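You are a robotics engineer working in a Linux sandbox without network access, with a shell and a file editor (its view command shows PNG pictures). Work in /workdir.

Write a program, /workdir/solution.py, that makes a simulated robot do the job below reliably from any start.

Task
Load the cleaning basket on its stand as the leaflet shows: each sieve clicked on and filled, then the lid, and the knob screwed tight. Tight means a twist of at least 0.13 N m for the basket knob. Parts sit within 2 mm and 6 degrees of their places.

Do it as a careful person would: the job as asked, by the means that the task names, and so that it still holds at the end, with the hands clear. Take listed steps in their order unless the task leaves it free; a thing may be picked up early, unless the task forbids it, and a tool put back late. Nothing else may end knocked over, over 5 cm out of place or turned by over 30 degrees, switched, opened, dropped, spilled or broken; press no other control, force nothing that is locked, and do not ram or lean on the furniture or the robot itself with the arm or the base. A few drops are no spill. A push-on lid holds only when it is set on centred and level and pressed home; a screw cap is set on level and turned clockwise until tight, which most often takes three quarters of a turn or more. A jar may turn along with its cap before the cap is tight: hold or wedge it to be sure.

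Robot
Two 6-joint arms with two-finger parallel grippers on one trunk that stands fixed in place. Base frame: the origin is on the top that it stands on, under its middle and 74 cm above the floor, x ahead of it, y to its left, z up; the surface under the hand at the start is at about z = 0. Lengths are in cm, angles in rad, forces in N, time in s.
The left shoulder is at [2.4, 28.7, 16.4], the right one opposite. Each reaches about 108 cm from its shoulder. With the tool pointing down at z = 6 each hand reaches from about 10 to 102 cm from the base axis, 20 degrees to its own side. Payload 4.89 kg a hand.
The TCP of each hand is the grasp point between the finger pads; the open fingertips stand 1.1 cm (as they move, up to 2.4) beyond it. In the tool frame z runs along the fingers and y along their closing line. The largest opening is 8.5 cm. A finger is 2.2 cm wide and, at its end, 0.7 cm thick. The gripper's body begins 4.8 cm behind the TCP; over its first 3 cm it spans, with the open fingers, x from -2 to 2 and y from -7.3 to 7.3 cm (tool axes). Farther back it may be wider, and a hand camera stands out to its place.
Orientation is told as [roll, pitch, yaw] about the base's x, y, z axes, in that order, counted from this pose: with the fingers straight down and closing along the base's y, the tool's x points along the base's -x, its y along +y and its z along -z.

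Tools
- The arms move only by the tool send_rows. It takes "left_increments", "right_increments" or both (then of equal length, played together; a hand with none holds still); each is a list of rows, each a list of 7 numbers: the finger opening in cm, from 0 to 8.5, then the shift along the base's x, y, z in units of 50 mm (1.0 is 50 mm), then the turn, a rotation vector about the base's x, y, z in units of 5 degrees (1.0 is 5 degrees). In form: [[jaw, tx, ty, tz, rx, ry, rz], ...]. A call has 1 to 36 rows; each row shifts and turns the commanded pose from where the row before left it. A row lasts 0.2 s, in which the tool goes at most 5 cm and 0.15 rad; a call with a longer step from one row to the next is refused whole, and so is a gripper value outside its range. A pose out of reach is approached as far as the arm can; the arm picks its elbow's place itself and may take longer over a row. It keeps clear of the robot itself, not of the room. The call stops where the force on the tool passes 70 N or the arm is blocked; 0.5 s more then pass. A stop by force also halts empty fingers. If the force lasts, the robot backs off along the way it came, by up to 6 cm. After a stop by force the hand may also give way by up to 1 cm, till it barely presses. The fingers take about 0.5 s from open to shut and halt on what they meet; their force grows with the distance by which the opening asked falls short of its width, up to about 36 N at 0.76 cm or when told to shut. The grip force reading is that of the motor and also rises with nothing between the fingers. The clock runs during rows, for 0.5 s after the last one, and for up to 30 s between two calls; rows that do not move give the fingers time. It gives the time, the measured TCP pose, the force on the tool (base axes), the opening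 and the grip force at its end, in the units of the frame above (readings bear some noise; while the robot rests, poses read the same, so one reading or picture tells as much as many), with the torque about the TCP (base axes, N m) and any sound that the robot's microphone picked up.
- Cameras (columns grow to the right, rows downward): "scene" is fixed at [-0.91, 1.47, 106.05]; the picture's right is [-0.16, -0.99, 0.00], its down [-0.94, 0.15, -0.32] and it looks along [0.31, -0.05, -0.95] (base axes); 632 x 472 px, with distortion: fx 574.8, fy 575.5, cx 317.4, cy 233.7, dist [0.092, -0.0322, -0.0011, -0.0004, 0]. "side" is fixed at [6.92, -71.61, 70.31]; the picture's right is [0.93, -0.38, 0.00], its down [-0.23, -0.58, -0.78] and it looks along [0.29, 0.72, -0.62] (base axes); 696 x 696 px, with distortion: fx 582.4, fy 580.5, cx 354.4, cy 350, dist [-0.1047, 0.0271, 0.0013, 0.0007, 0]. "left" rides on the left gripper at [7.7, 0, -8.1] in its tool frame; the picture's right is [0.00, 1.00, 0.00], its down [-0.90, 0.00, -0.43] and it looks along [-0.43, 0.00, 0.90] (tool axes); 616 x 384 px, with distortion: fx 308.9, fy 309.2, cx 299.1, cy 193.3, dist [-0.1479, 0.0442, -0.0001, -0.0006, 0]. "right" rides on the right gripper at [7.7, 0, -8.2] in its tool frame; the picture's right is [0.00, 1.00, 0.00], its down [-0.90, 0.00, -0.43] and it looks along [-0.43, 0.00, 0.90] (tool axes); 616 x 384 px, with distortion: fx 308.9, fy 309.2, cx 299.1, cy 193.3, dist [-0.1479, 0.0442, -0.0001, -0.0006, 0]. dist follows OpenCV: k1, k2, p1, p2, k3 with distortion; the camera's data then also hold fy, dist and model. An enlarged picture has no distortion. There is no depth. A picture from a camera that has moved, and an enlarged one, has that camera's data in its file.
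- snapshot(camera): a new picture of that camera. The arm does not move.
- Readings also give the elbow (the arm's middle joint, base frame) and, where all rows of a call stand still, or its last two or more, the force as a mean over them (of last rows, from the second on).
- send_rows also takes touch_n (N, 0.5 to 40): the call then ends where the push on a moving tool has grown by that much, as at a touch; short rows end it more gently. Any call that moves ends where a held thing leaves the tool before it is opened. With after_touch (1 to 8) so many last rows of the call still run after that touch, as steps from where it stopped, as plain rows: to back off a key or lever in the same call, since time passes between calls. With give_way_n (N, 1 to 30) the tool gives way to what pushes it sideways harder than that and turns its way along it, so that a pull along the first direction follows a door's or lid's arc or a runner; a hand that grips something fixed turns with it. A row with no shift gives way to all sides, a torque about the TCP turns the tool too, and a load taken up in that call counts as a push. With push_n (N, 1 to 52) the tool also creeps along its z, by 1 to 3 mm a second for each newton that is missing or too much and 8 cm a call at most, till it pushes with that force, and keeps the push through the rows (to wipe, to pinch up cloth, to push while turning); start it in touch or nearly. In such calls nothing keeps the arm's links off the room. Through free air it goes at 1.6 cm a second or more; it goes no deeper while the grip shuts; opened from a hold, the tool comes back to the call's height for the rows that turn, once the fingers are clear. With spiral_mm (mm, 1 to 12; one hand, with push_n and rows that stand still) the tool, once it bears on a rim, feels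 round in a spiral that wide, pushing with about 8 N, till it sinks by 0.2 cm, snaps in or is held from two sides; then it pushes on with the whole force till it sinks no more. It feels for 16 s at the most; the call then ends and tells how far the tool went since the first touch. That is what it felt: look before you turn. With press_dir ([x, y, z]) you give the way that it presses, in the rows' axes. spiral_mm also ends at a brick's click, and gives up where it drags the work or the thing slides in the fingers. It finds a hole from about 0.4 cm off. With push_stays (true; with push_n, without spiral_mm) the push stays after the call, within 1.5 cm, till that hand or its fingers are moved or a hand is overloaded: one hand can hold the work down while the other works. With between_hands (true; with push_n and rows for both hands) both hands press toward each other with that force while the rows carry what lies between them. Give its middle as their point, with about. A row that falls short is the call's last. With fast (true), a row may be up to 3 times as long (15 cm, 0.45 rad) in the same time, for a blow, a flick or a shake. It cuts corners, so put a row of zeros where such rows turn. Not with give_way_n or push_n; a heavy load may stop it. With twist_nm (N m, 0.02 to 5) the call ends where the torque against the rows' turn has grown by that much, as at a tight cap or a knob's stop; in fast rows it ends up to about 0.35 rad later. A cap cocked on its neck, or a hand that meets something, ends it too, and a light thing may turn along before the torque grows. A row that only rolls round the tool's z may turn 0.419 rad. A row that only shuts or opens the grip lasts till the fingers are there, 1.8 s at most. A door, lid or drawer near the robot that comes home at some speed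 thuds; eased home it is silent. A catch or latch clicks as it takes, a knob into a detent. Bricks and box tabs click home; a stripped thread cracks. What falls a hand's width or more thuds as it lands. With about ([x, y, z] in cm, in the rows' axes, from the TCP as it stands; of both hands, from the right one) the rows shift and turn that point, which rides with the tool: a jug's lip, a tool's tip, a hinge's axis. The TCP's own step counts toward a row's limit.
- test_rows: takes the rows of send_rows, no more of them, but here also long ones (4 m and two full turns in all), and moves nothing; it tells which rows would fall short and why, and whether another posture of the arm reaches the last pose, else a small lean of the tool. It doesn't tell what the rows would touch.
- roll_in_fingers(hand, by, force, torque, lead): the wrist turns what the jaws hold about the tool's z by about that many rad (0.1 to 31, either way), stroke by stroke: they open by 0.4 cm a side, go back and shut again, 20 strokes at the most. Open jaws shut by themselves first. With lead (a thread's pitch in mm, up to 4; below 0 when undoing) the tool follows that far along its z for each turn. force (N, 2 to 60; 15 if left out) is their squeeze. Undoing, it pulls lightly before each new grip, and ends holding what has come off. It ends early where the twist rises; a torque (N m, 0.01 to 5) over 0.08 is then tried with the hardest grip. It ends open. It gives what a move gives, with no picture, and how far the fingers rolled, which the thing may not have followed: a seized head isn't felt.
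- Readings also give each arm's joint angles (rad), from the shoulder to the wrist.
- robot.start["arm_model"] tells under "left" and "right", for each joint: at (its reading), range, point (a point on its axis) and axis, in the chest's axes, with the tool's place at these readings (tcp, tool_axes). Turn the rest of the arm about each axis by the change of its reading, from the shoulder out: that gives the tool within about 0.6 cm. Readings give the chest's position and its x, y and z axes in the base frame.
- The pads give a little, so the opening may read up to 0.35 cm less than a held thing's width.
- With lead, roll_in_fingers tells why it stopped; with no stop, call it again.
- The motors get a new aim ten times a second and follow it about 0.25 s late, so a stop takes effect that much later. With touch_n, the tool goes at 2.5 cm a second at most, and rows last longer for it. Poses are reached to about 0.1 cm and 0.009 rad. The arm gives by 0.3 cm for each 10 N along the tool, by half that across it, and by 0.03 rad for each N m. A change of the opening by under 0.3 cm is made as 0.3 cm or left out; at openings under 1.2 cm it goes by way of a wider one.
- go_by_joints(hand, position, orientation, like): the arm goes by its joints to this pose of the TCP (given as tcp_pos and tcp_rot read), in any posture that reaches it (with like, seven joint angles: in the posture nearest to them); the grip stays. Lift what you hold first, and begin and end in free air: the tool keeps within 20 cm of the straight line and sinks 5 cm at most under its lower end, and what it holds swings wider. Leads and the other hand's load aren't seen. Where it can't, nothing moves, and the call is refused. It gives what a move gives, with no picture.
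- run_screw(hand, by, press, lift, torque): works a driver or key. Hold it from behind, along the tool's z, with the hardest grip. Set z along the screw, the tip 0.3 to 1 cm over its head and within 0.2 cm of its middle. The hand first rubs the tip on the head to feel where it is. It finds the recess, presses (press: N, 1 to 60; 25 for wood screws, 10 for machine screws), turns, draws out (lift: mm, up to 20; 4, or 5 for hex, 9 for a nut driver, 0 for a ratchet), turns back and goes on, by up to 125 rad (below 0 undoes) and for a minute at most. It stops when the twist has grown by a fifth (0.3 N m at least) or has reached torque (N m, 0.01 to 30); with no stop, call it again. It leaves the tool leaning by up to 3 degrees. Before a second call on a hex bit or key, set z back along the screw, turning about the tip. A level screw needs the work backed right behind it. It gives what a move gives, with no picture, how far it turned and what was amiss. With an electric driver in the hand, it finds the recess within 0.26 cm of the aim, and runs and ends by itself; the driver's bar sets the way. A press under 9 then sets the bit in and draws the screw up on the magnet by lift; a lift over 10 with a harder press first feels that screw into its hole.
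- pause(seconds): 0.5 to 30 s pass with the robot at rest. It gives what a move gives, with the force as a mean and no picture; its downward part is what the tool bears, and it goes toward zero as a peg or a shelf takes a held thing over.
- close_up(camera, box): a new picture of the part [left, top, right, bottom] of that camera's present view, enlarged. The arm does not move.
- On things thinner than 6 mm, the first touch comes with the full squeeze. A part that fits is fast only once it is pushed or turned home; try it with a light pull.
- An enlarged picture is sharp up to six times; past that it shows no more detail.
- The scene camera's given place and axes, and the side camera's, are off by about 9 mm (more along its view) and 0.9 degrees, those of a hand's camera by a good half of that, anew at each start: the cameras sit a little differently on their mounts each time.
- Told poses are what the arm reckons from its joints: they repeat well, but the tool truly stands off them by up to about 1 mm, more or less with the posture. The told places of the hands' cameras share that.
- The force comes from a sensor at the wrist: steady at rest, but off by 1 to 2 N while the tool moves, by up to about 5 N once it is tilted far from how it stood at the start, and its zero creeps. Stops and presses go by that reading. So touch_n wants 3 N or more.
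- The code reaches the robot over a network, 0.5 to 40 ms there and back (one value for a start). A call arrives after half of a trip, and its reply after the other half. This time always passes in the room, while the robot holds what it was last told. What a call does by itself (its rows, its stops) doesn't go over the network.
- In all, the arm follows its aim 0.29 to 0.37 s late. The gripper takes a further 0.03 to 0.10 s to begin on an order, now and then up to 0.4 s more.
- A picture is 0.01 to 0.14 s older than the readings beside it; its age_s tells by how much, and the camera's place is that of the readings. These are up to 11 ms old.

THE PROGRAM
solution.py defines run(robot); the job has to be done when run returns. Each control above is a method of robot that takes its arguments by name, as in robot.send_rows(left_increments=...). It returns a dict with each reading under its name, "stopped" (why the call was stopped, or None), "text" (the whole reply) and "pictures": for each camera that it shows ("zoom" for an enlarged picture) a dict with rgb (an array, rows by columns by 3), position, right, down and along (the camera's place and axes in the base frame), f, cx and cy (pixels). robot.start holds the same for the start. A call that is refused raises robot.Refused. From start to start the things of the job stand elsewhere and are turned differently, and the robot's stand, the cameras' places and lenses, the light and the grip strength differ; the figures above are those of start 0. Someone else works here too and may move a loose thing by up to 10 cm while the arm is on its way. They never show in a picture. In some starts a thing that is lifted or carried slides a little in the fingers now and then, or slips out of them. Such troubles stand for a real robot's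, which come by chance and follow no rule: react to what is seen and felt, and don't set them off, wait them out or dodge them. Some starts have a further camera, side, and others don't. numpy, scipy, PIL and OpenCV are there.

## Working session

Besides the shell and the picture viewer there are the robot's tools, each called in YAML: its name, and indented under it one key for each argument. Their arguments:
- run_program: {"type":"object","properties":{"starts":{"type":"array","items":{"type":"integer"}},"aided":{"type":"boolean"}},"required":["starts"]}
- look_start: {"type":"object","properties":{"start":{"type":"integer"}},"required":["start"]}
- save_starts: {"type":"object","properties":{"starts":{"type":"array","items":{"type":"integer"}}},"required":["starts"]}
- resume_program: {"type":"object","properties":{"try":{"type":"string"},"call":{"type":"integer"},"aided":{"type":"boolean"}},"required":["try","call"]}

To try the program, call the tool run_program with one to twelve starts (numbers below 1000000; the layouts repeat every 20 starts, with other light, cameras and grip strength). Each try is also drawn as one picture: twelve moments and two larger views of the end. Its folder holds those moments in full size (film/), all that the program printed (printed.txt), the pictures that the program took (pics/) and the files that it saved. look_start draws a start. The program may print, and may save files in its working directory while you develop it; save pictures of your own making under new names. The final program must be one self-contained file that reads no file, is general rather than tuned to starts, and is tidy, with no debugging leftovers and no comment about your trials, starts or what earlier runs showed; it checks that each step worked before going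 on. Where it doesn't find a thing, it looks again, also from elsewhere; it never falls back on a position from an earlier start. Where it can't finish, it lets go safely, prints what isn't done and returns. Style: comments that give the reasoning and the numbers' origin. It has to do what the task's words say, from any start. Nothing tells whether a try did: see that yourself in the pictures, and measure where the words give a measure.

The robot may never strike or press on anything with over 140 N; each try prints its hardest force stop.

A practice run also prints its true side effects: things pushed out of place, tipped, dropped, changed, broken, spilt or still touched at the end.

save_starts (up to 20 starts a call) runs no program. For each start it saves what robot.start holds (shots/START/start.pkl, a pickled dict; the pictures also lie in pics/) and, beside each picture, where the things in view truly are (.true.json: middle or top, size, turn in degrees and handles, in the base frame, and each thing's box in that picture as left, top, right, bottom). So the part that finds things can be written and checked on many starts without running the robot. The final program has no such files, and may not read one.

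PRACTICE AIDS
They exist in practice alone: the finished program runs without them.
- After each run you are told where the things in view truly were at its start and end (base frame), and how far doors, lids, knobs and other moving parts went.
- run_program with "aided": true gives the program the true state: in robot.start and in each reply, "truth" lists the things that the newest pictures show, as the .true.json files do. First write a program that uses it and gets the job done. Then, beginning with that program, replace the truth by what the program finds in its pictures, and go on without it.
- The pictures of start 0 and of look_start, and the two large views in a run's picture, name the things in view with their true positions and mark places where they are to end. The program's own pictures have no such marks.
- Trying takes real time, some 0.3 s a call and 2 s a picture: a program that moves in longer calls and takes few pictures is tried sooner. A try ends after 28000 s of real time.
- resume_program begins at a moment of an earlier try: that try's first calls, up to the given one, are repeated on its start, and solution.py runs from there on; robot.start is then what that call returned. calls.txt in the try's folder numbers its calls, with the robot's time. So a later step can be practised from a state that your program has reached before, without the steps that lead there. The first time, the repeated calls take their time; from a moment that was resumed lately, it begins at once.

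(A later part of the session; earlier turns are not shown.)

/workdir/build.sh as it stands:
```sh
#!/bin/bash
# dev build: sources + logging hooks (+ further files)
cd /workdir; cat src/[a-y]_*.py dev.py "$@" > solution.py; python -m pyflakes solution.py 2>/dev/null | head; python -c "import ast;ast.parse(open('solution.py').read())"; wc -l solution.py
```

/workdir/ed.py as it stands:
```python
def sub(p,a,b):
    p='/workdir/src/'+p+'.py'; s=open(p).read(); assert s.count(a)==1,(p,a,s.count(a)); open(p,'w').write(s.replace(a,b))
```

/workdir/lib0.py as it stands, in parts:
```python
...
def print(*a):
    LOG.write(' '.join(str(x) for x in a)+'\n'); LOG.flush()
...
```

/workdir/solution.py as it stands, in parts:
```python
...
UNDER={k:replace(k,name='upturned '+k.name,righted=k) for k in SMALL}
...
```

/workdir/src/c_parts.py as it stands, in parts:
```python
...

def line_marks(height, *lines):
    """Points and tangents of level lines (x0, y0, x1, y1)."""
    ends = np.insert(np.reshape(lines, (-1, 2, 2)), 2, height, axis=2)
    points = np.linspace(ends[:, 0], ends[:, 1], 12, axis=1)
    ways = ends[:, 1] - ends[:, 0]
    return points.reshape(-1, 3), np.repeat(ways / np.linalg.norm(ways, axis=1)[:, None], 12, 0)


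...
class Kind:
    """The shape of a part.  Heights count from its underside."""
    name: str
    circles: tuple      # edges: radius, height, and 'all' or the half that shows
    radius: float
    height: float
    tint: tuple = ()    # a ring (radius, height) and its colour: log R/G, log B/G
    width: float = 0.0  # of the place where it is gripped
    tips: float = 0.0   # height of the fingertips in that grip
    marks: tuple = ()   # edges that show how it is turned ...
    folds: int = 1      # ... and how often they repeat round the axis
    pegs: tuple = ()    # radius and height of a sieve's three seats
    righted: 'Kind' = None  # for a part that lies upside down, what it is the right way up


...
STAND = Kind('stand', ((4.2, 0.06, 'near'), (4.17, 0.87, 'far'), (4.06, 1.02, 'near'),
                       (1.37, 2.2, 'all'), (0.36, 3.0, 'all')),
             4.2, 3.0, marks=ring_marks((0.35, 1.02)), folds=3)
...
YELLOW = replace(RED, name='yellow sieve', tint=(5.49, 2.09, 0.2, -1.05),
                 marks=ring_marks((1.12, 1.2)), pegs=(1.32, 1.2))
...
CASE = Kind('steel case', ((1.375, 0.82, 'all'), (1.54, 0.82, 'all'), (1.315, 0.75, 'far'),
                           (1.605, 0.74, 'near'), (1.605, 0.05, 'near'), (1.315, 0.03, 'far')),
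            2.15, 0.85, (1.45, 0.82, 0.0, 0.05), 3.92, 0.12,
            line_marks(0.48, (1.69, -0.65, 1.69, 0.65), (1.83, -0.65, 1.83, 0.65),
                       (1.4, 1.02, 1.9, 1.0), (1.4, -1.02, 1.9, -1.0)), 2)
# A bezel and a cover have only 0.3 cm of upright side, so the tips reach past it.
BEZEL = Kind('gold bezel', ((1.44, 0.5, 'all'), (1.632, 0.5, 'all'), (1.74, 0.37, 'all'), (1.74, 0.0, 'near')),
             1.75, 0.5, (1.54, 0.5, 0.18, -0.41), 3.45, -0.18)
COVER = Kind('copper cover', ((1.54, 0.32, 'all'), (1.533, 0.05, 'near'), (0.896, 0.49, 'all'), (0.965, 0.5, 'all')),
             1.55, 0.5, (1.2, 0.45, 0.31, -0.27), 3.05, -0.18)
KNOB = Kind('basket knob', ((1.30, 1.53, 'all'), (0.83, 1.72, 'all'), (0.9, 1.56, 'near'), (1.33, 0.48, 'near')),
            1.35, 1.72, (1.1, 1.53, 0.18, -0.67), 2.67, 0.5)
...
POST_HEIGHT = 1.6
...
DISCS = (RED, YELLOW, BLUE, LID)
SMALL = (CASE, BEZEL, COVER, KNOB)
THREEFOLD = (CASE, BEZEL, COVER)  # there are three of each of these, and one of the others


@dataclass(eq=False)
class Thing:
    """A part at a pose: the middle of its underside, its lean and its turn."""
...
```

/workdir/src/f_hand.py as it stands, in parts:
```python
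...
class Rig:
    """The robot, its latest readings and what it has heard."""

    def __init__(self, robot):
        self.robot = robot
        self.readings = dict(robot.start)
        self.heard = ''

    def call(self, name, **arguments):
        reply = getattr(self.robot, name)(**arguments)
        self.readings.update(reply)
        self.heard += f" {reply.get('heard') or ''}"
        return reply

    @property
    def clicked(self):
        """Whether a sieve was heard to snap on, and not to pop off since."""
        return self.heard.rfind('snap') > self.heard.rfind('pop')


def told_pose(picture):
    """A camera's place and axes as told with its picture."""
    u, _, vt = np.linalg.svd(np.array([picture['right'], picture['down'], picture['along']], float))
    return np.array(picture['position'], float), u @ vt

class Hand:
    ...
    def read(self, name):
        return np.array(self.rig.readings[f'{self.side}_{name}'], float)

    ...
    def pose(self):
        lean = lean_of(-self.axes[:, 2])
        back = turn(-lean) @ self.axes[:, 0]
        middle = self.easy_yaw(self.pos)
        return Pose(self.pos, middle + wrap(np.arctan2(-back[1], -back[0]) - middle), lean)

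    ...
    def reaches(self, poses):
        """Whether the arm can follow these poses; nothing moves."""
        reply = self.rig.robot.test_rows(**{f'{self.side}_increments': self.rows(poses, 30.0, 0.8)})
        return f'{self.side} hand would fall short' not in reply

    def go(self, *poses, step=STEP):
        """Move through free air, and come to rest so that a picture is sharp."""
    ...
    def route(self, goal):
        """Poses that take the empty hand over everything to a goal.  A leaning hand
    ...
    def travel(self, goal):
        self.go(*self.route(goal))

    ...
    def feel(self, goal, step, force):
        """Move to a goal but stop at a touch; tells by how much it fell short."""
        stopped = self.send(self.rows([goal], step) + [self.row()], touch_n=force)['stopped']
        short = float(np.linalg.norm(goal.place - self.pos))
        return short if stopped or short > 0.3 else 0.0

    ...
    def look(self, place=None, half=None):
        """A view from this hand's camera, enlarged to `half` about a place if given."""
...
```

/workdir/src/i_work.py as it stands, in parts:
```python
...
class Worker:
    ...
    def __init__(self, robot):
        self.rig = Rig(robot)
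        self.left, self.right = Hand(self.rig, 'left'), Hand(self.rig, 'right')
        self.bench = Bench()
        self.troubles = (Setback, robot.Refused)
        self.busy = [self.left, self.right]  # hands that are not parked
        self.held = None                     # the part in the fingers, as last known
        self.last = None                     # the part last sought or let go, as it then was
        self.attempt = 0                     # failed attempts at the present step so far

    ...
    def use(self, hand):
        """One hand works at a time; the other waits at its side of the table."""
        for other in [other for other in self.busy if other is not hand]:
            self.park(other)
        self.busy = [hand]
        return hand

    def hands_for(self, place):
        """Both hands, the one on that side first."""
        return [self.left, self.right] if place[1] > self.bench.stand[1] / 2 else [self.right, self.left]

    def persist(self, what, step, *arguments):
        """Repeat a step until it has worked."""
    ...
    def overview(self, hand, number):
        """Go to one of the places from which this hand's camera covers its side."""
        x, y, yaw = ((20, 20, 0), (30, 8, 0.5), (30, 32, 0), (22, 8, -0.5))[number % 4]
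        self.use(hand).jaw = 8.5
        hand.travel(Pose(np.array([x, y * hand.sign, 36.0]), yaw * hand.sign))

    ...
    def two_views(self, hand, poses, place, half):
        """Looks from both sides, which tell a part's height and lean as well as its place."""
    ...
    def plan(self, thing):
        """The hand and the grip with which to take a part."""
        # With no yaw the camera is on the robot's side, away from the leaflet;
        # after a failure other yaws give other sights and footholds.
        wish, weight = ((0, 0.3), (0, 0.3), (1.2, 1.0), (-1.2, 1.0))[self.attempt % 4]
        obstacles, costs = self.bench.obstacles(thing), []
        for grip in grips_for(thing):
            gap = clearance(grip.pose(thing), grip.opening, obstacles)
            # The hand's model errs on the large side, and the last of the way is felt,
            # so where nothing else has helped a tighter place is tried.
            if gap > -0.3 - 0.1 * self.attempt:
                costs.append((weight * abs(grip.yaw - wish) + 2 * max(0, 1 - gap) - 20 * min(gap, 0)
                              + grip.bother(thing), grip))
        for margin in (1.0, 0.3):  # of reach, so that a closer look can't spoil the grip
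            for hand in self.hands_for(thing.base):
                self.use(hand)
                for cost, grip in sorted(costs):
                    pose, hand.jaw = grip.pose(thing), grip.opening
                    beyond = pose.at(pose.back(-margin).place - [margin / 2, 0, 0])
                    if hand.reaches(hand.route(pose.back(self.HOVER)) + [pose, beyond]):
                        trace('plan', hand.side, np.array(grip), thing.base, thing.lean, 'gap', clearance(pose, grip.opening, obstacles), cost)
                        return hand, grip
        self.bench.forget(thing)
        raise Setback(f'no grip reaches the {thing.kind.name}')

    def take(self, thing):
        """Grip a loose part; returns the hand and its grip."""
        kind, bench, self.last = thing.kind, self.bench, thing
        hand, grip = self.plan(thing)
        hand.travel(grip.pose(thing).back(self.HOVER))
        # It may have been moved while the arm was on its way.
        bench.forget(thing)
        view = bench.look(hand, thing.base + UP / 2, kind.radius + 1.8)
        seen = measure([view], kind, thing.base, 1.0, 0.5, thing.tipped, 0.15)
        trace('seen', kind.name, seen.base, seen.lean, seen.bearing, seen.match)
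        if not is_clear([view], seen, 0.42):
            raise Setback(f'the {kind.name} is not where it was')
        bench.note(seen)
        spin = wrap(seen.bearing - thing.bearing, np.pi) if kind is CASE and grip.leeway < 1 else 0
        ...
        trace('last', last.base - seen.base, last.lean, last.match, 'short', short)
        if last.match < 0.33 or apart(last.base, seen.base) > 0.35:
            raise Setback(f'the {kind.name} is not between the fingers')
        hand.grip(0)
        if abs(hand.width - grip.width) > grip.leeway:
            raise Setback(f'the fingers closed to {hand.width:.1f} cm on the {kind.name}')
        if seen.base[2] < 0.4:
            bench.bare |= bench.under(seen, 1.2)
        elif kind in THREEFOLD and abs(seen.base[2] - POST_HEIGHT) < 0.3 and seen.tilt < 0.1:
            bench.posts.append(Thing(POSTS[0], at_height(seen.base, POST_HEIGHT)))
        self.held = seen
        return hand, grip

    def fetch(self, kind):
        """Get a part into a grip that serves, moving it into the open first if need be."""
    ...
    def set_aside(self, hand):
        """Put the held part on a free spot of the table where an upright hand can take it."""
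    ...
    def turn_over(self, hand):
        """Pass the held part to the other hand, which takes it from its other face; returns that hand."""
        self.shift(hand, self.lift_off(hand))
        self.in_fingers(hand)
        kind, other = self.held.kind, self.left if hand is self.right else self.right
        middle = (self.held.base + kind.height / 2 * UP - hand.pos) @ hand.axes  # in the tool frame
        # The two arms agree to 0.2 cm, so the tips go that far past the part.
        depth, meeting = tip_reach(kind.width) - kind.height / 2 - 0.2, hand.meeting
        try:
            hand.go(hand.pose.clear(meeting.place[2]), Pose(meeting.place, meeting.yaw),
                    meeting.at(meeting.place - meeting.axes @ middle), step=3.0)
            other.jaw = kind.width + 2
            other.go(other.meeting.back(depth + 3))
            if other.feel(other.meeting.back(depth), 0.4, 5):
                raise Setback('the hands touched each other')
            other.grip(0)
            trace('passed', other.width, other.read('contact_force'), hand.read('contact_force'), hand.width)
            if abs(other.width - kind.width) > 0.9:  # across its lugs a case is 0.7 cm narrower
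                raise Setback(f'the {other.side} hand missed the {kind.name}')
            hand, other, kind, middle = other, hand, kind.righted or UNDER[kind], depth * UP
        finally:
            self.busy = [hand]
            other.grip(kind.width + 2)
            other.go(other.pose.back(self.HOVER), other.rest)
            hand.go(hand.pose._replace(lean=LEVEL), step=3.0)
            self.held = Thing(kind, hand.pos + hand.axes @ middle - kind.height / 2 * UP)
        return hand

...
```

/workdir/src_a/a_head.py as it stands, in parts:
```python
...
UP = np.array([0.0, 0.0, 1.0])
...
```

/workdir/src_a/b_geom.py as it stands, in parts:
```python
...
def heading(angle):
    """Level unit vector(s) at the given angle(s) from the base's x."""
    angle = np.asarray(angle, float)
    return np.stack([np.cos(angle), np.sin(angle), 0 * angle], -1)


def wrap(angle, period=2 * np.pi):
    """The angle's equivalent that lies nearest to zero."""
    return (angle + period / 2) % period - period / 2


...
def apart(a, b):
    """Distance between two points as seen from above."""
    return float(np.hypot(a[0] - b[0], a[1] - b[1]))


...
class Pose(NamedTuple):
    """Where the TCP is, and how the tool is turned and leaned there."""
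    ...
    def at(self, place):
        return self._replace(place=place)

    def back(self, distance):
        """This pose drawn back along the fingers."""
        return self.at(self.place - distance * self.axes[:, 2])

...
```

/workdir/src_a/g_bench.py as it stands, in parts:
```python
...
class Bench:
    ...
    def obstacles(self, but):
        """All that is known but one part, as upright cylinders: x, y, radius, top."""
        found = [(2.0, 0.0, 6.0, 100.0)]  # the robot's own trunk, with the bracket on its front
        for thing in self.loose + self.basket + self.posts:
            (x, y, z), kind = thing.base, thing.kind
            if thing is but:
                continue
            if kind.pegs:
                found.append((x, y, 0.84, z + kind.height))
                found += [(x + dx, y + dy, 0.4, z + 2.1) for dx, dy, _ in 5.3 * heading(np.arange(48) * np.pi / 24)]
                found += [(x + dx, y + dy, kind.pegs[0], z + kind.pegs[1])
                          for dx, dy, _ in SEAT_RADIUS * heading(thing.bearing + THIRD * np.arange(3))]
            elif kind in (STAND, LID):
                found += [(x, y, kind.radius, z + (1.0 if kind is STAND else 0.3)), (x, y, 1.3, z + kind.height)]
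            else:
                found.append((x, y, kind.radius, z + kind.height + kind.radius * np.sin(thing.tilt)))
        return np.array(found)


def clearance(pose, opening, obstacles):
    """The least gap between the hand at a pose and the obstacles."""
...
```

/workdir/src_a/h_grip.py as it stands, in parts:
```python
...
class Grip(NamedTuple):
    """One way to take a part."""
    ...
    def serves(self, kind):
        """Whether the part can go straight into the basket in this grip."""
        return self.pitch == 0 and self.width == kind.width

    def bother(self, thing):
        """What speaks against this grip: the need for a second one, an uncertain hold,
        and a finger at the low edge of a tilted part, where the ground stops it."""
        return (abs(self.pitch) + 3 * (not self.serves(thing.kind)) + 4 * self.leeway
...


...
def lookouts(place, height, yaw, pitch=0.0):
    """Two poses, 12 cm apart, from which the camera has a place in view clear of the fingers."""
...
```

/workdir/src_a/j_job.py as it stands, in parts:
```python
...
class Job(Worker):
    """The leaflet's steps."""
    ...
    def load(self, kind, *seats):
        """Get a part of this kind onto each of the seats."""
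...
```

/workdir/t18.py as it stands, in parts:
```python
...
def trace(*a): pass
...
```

View /workdir/v/a.png

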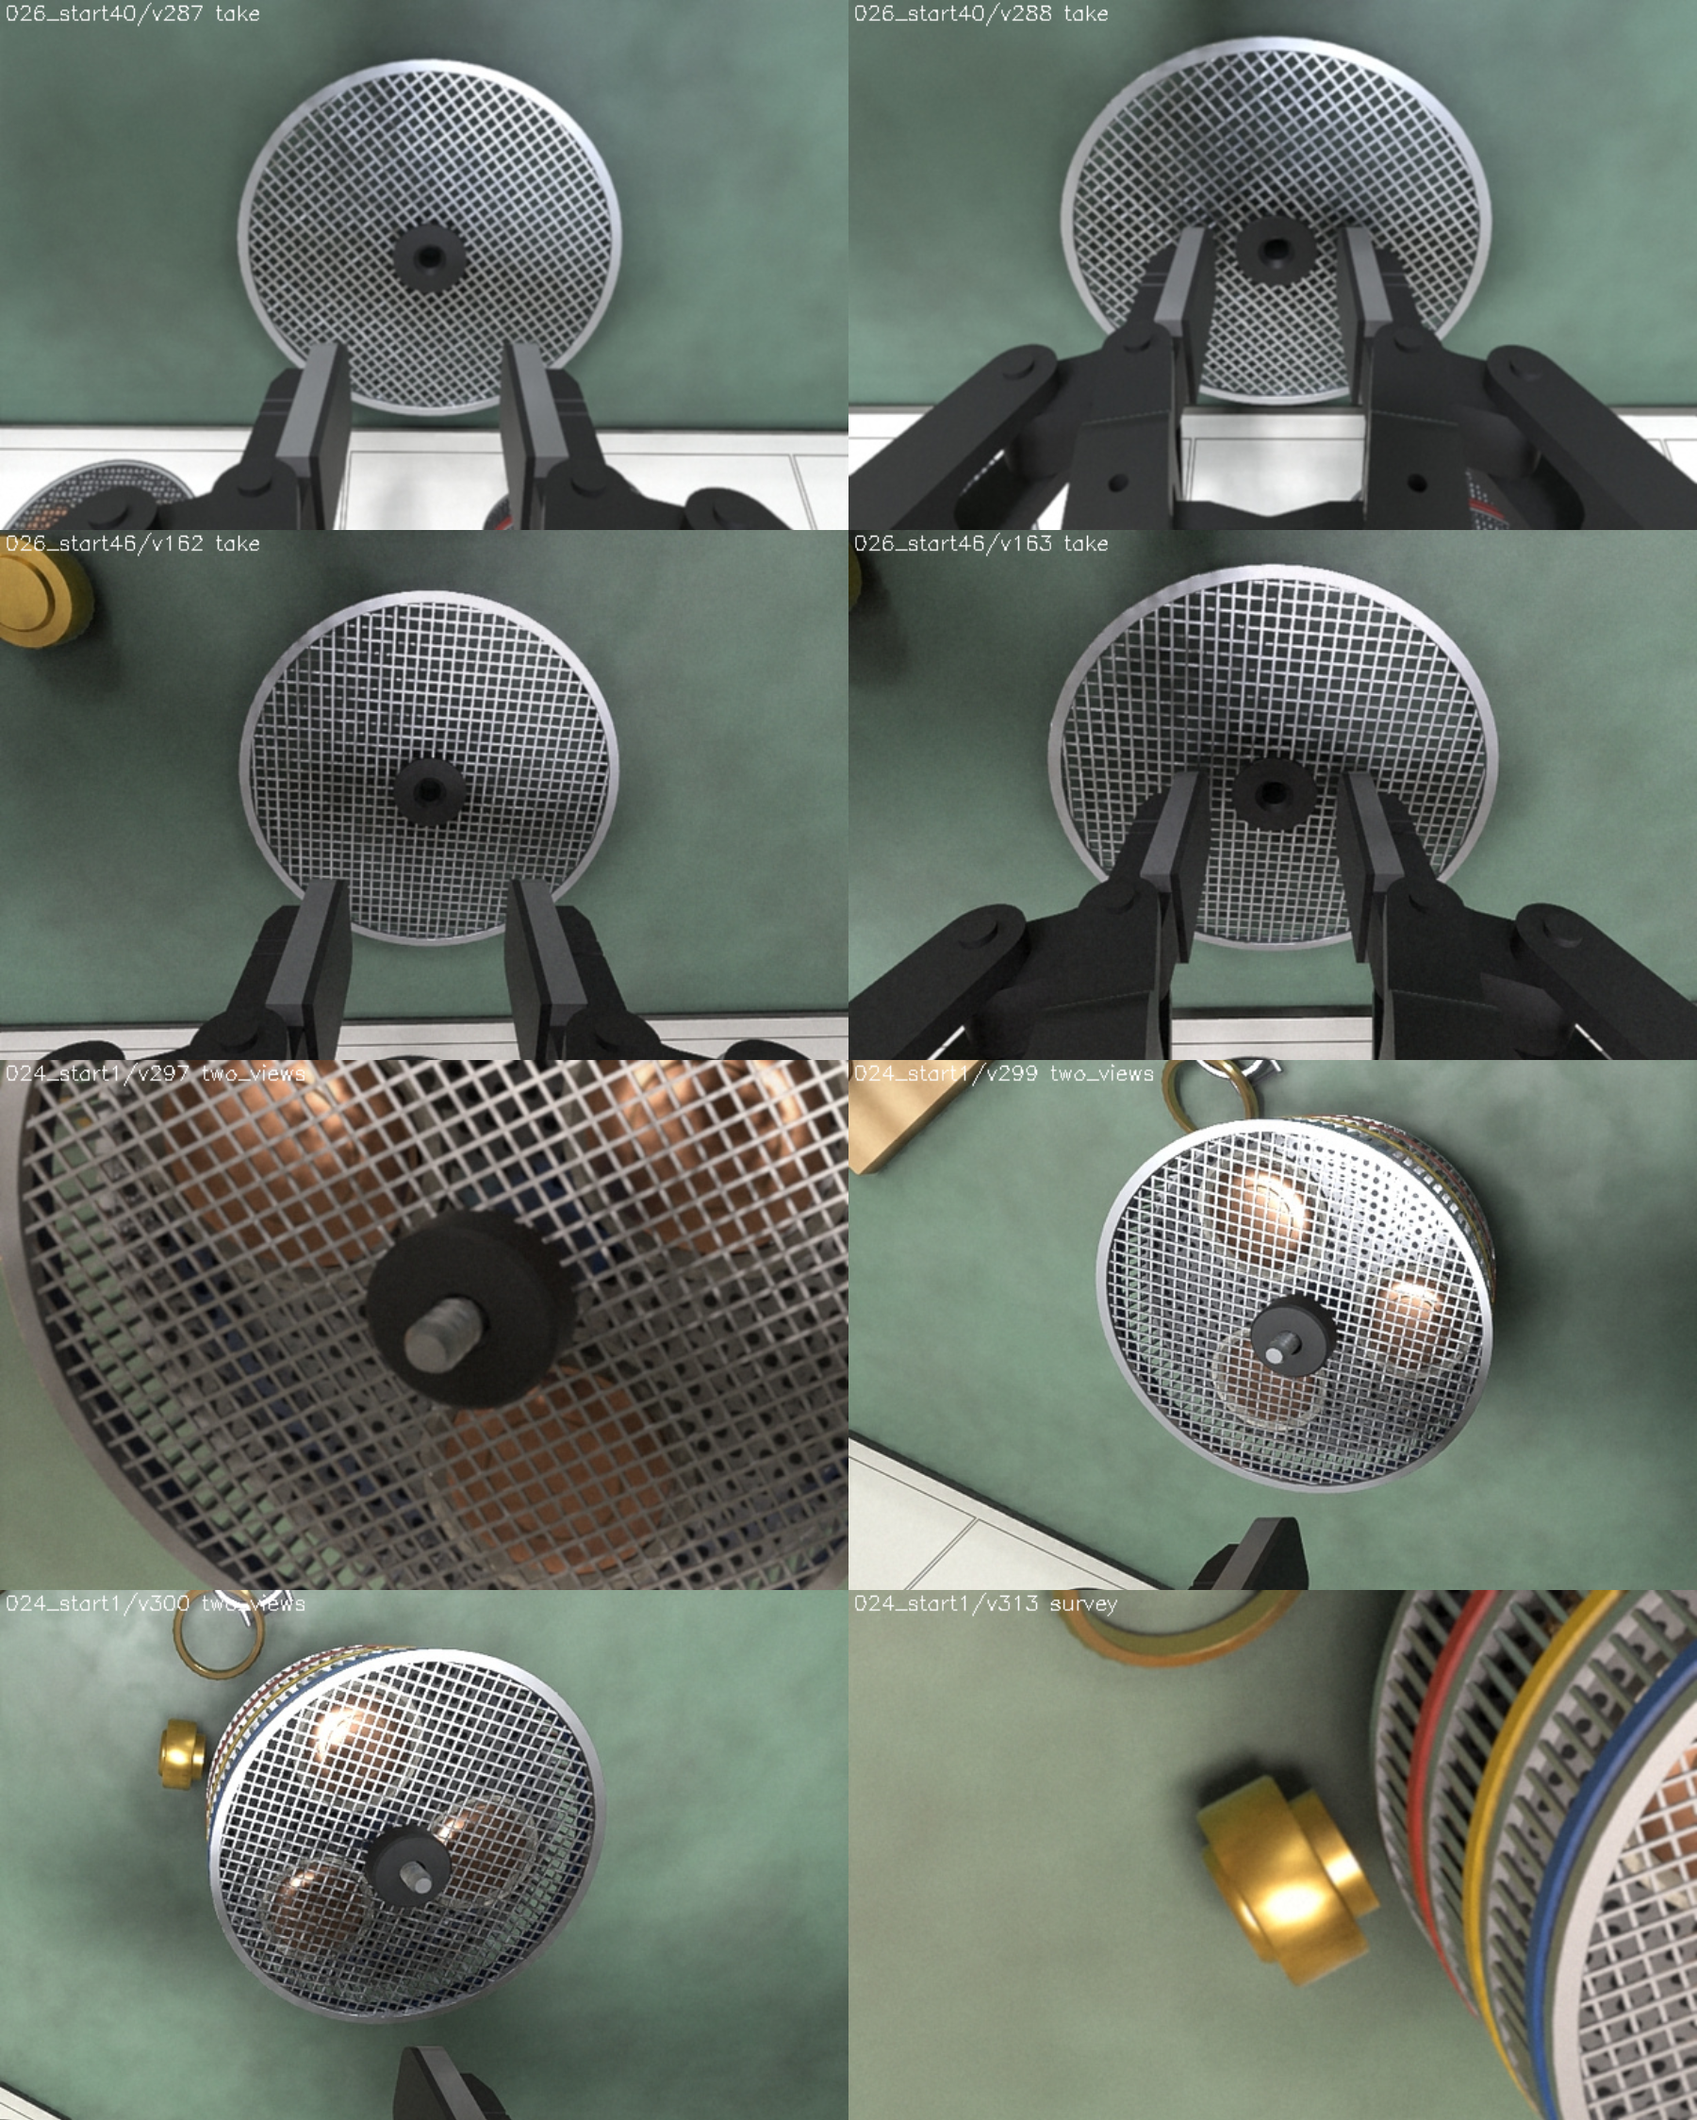

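```bash
cd /workdir; python - <<'E'
import pickle,glob
seen=set()
for f in sorted(glob.glob('runs/030_start*/v0[0-5]*.pkl'))+sorted(glob.glob('runs/026_start40/v0[0-5]*.pkl')):
    for t in pickle.load(open(f,'rb'))['truth'] or []:
        if t['name'] not in seen: seen.add(t['name']); print({k:v for k,v in t.items() if k not in('box','boxes')})
E
grep -n " is \| is not " src/*.py | grep -E "kind|CASE|YELLOW|STAND" | grep -v '"""' | cut -c1-190
```

```text
{'name': 'empty steel case', 'centre': [22.8, -15.6, 2.0], 'size': [3.9, 3.1, 0.8], 'yaw': -130.0, 'tilt': 0, 'foot_top_z': [1.6, 2.4]}
{'name': 'gold bezel', 'centre': [28.1, -17.5, 1.8], 'size': [3.5, 3.4, 0.5], 'yaw': -130.0, 'tilt': 0, 'foot_top_z': [1.6, 2.1]}
{'name': 'copper case cover', 'centre': [33.3, -19.4, 1.8], 'size': [3.1, 3.1, 0.5], 'yaw': -130.0, 'tilt': 0, 'foot_top_z': [1.6, 2.1]}
{'name': 'gauze lid', 'centre': [43.0, -1.5, 0.6], 'size': [11.3, 11.3, 1.1], 'yaw': -111.0, 'tilt': 0, 'foot_top_z': [0.0, 1.1]}
{'name': 'red rimmed sieve', 'centre': [25.9, 15.9, 1.6], 'size': [11.3, 11.3, 3.1], 'yaw': 77.0, 'tilt': 0, 'foot_top_z': [0.0, 3.1]}
{'name': 'yellow rimmed sieve', 'centre': [32.9, 33.2, 1.6], 'size': [11.3, 11.3, 3.1], 'yaw': 126.0, 'tilt': 0, 'foot_top_z': [0.0, 3.1]}
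{'name': 'blue rimmed sieve', 'centre': [41.7, 15.3, 2.2], 'size': [11.3, 11.3, 4.4], 'yaw': -97.0, 'tilt': 0, 'foot_top_z': [0.0, 4.4]}
{'name': 'basket knob', 'centre': [49.4, -22.4, 0.9], 'size': [2.7, 2.7, 1.7], 'yaw': 55.0, 'tilt': 0, 'foot_top_z': [0.0, 1.7]}
{'name': 'pallet anchor', 'centre': [32.5, -40.8, 2.7], 'size': [1.7, 3.1, 3.7], 'yaw': -90.0, 'tilt': 0, 'foot_top_z': [0.8, 4.5]}
{'name': 'winding key', 'centre': [38.9, -41.2, 2.3], 'size': [4.4, 1.0, 3.1], 'yaw': -90.0, 'tilt': 0, 'foot_top_z': [0.8, 3.9]}
{'name': 'case parts board', 'centre': [26.0, -23.4, 0.9], 'size': [18.5, 17.0, 1.8], 'yaw': -110.0, 'tilt': 0, 'foot_top_z': [0.0, 1.8]}
{'name': 'basket leaflet', 'centre': [62.6, 0.0, 13.3], 'size': [42.0, 19.3, 26.5], 'yaw': -90.0, 'tilt': 0, 'foot_top_z': [0.0, 26.5]}
{'name': 'large clock wheel', 'centre': [26.1, -41.2, 2.7], 'size': [4.1, 4.0, 3.7], 'yaw': -90.0, 'tilt': 0, 'foot_top_z': [0.8, 4.5]}
src/e_find.py:43:        over = 1.5 if other.kind is kind else max(0.8 * rim, rim - 0.15)
src/g_bench.py:42:        return sum(thing.kind is kind for thing in self.loose + self.basket) < (3 if kind in THREEFOLD else 1)
src/g_bench.py:51:                      or abs(known.base[2] - thing.base[2]) > 0.4 and known.kind is not thing.kind] + [thing]
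src/g_bench.py:73:            spots = sorted((found for kind in kinds if kind is not YELLOW
src/g_bench.py:121:                found += [(x, y, kind.radius, z + (1.0 if kind is STAND else 0.3)), (x, y, 1.3, z + kind.height)]
src/h_grip.py:42:    if kind is CASE:
src/i_work.py:120:        lost = self.last.base if self.last and self.last.kind is kind else None
src/i_work.py:123:        if lost is not None and apart(lost, bench.stand) < RED.radius + kind.radius:
src/i_work.py:146:        things = [thing for thing in self.bench.loose if thing.kind is kind]
src/i_work.py:148:            raise Setback(f'no {kind.name} is to be seen')
src/i_work.py:192:            raise Setback(f'the {kind.name} is not where it was')
src/i_work.py:194:        spin = wrap(seen.bearing - thing.bearing, np.pi) if kind is CASE and grip.leeway < 1 else 0
src/i_work.py:212:            raise Setback(f'the {kind.name} is not between the fingers')
src/i_work.py:236:        return self.held is not None and hand.width > self.held.kind.width / 2
src/i_work.py:282:        if kind is CASE and abs(hand.width - kind.width) < 0.2:
src/i_work.py:335:        kind, other = self.held.kind, self.left if hand is self.right else self.right
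src/i_work.py:348:            if abs(other.width - kind.width) > 0.9:  # across its lugs a case is 0.7 cm narrower
src/j_job.py:37:        trace('inspect', kind.name, thing.base - place, thing.lean, thing.match, off_colour(views[0], thing), seat.bearing is not None and np.degrees(wrap(thing.bearing - sea
src/j_job.py:48:        turned = 0 if seat.bearing is None else wrap(thing.bearing - seat.bearing, 2 * np.pi / kind.folds)
src/j_job.py:58:        self.bench.basket = [thing for thing in self.bench.basket if thing.kind is not kind]
```

```bash
cd /workdir && python - <<'E'
from ed import sub
import re
# kinds compare by name
sub('c_parts', '''    """The shape of a part.  Heights count from its underside."""
''', '''    """The shape of a part, with heights counted from the face that it lies on."""
''')
sub('c_parts', """    righted: 'Kind' = None  # for a part that lies upside down, what it is the right way up
""", """
    def __eq__(self, other):
        \"\"\"A part is of the same kind whichever way up it lies.\"\"\"
        return self.name == other.name
""")
sub('c_parts', '''def line_marks(height, *lines):
    """Points and tangents of level lines (x0, y0, x1, y1)."""
    ends = np.insert(np.reshape(lines, (-1, 2, 2)), 2, height, axis=2)
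''', '''def lug_marks(bar, top):
    """Points and tangents on a case's spring bar and on the tops of its two lugs, at these heights."""
    ends = np.array([((x, -0.65, bar), (x, 0.65, bar)) for x in (1.735, 1.87)]
                    + [((1.45, y, top), (1.85, y, top)) for y in (-0.97, -0.78, 0.78, 0.97)])
''')
sub('c_parts', """            2.15, 0.85, (1.45, 0.82, 0.0, 0.05), 3.92, 0.12,
            line_marks(0.48, (1.69, -0.65, 1.69, 0.65), (1.83, -0.65, 1.83, 0.65),
                       (1.4, 1.02, 1.9, 1.0), (1.4, -1.02, 1.9, -1.0)), 2)
""", """            2.15, 0.85, (1.45, 0.82, 0.0, 0.05), 3.92, 0.12, lug_marks(0.33, 0.54), 2)
""")
sub('c_parts', """THREEFOLD = (CASE""", """# A small part that falls may land upside down.  These are their undersides.
UPTURNED = (replace(CASE, marks=lug_marks(0.52, 0.63)),
            replace(BEZEL, circles=((1.745, 0.5, 'all'), (1.5, 0.5, 'all'), (1.445, 0.42, 'far'),
                                    (1.43, 0.05, 'far'), (1.73, 0.12, 'near')), tint=(1.62, *BEZEL.tint[1:])),
            replace(COVER, circles=((1.54, 0.47, 'all'), (1.525, 0.16, 'near'))),
            replace(KNOB, circles=((1.3, 1.25, 'all'), (0.9, 1.27, 'near'), (0.88, 1.6, 'near'), (0.41, 1.65, 'all'),
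                                   (1.33, 0.18, 'near')), tint=(1.1, 1.25, *KNOB.tint[2:]), tips=0.3))
THREEFOLD = (CASE""")
sub('c_parts', """@dataclass(eq=False)
class Thing:""", '''def faces(kind):
    """The shapes that a part can show, the right way up first."""
    return [face for face in DISCS + SMALL + UPTURNED if face == kind]


@dataclass(eq=False)
class Thing:''')
sub('c_parts', """    @property
    def tipped(self):""", """    @property
    def upturned(self):
        return self.kind is not faces(self.kind)[0]

    @property
    def on_post(self):
        return self.kind in THREEFOLD and abs(self.base[2] - POST_HEIGHT) < 0.3 and self.tilt < 0.1

    @property
    def tipped(self):""")
for f in ('e_find','g_bench','h_grip','i_work','j_job'):
    p=f'/workdir/src/{f}.py'; s=open(p).read()
    s=re.sub(r'kind is not (kind|thing\.kind|YELLOW)\b',r'kind != \1',s); s=re.sub(r'kind is (kind|CASE|STAND)\b',r'kind == \1',s); open(p,'w').write(s)
sub('i_work', "        elif kind in THREEFOLD and abs(seen.base[2] - POST_HEIGHT) < 0.3 and seen.tilt < 0.1:\n", "        elif seen.on_post:\n")
sub('i_work', "kind.righted or UNDER[kind], depth * UP", "faces(kind)[not self.held.upturned], depth * UP")
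# keep away from the parked hand
sub('f_hand', '''        """Whether the arm can follow these poses; nothing moves."""
''', '''        """Whether the arm can follow these poses, and keeps off the other hand at its rest; nothing moves."""
        if any(apart(pose.place, self.rest.place * [1, -1, 1]) < 19 for pose in poses):  # a hand and a camera wide
            return False
''')
# the board
sub('g_bench', """        return np.array(found)
""", """        posts = [thing.base[:2] for thing in self.loose if thing.on_post] + [post.base[:2] for post in self.posts]
        if len(posts) > 4 and (but is None or but.base[2] < 0.8):
            # The edge of the board, which is 0.8 cm thick and reaches 3 cm beyond its posts.
            middle, size, angle = cv2.minAreaRect(np.float32(posts))
            corners = cv2.boxPoints((middle, np.add(size, 5.0), angle))
            found += [(x, y, 0.5, 0.8) for x, y in np.linspace(corners, np.roll(corners, 1, 0), 40).reshape(-1, 2)]
        return np.array(found)
""")
# failed grips
sub('i_work', """        # With no yaw the camera is on the robot's side, away from the leaflet;
        # after a failure other yaws give other sights and footholds.
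        wish, weight = ((0, 0.3), (0, 0.3), (1.2, 1.0), (-1.2, 1.0))[self.attempt % 4]
        obstacles, costs = self.bench.obstacles(thing), []
""", """        obstacles, costs = self.bench.obstacles(thing), []
        failed = np.array([yaw for place, yaw in self.failed if apart(place, thing.base) < 1])
""")
sub('i_work', """                costs.append((weight * abs(grip.yaw - wish) + 2 * max(0, 1 - gap) - 20 * min(gap, 0)
                              + grip.bother(thing), grip))
""", """                # With no yaw the camera is on the robot's side, away from the leaflet;
                # after a failure other yaws give other sights and footholds.
                aim = 0.3 * abs(grip.yaw) + 2 * np.exp(-(wrap(grip.yaw - failed, np.pi) / 0.4) ** 2).sum()
                costs.append((aim + 2 * max(0, 1 - gap) - 20 * min(gap, 0) + grip.bother(thing), grip))
""")
sub('i_work', """        self.attempt = 0  """, """        self.failed = []                     # places and yaws of the grips tried since one worked
        self.attempt = 0  """)
sub('i_work', """        hand.travel(grip.pose(thing).back(self.HOVER))
""", """        self.failed.append((thing.base, grip.yaw))
        hand.travel(grip.pose(thing).back(self.HOVER))
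""")
sub('i_work', """        self.held = seen
        return hand, grip""", """        self.held, self.failed = seen, []
        return hand, grip""")
E
grep -n "kind is\|kind ==\|kind !=" src/*.py | cut -c1-150
cat > dev_flip.py <<'E'

# ---- development only: turn parts upside down and look at them
def _looks(self,thing,tag):
    kind=thing.kind; trace.note=(tag,kind.name,thing.base.tolist())
    hand=self.use(self.hands_for(thing.base)[0])
    y0=float(wrap(thing.bearing,np.pi)) if kind==CASE else 0.5
    for h,yaw in ((hand.CRUISE,0),(9,y0)):
        poses=lookouts(thing.base,h,yaw)
        if hand.reaches(hand.route(poses[0])+poses[1:]) and (h>10 or min(clearance(p,8.5,self.bench.obstacles(None)) for p in poses)>0.5):
            self.two_views(hand,poses,thing.base,kind.radius+(5.5 if h>10 else 1.5))
    hand.jaw=kind.width+0.95
    for yaw in (y0-0.8,y0):
        p=Pose(thing.base+8.2*UP,yaw)
        if hand.reaches(hand.route(p)): hand.travel(p); hand.look(thing.base+UP/2,kind.radius+1.8)
    self.overview(hand,0); hand.look(thing.base+UP,kind.radius+1.3)
    trace.note=(tag+' take',kind.name,thing.base.tolist())
def _cycle(self,kind):
    hand=self.fetch(kind)
    for tag in ('down','up'):
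        hand=self.turn_over(hand)
        trace.note=(tag+' held',kind.name)
        thing=self.set_aside(hand)
        _looks(self,thing,tag)
        if tag=='down':
            hand,grip=self.take(thing)
            if not grip.serves(kind): hand,grip=self.take(self.set_aside(hand))
    trace.note=''
    if kind==KNOB:
        hand=self.use(self.hands_for(thing.base)[0]); hand.jaw=3.6
        for yaw in (0,0.6*hand.sign,-0.6*hand.sign,-1.2*hand.sign):
            g=Grip(yaw,0.8,2.67); p=g.pose(thing)
            if hand.reaches(hand.route(p.back(5))+[p]) and clearance(p,3.6,self.bench.obstacles(thing))>0.3: break
        hand.travel(p.back(5)); hand.feel(p,0.3,5); hand.grip(0); hand.go(p.at(p.place+3*UP))
        q=Pose(thing.base+5.5*UP,yaw,-0.35*heading(yaw+np.pi/2)); hand.go(q); hand.feel(q.at(q.place-4*UP),0.3,4); hand.grip(3.6); hand.go(hand.pose.back(6))
        _looks(self,thing,'side'); trace.note=''
def _work(self):
    for hand in (self.left, self.right):
        self.persist('finding the stand', self.find_stand, hand)
        self.persist('looking round', self.survey, hand)
    self.ATTEMPTS=2
    for kind in (COVER,BEZEL,CASE,KNOB):
        try: self.persist('flip '+kind.name,_cycle,self,kind)
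        except Unfinished: pass
        trace.note=''
Job.work=_work
E
./build.sh dev_flip.py
```

```text
src/c_parts.py:102:        return self.kind is not faces(self.kind)[0]
src/e_find.py:43:        over = 1.5 if other.kind == kind else max(0.8 * rim, rim - 0.15)
src/g_bench.py:41:        """Whether a part of this kind is neither in the basket nor known to lie somewhere."""
src/g_bench.py:42:        return sum(thing.kind == kind for thing in self.loose + self.basket) < (3 if kind in THREEFOLD else 1)
src/g_bench.py:51:                      or abs(known.base[2] - thing.base[2]) > 0.4 and known.kind != thing.kind] + [thing]
src/g_bench.py:73:            spots = sorted((found for kind in kinds if kind != YELLOW
src/g_bench.py:121:                found += [(x, y, kind.radius, z + (1.0 if kind == STAND else 0.3)), (x, y, 1.3, z + kind.height)]
src/h_grip.py:42:    if kind == CASE:
src/i_work.py:121:        lost = self.last.base if self.last and self.last.kind == kind else None
src/i_work.py:147:        things = [thing for thing in self.bench.loose if thing.kind == kind]
src/i_work.py:196:        spin = wrap(seen.bearing - thing.bearing, np.pi) if kind == CASE and grip.leeway < 1 else 0
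src/i_work.py:284:        if kind == CASE and abs(hand.width - kind.width) < 0.2:
src/j_job.py:58:        self.bench.basket = [thing for thing in self.bench.basket if thing.kind != kind]
1625 solution.py
```

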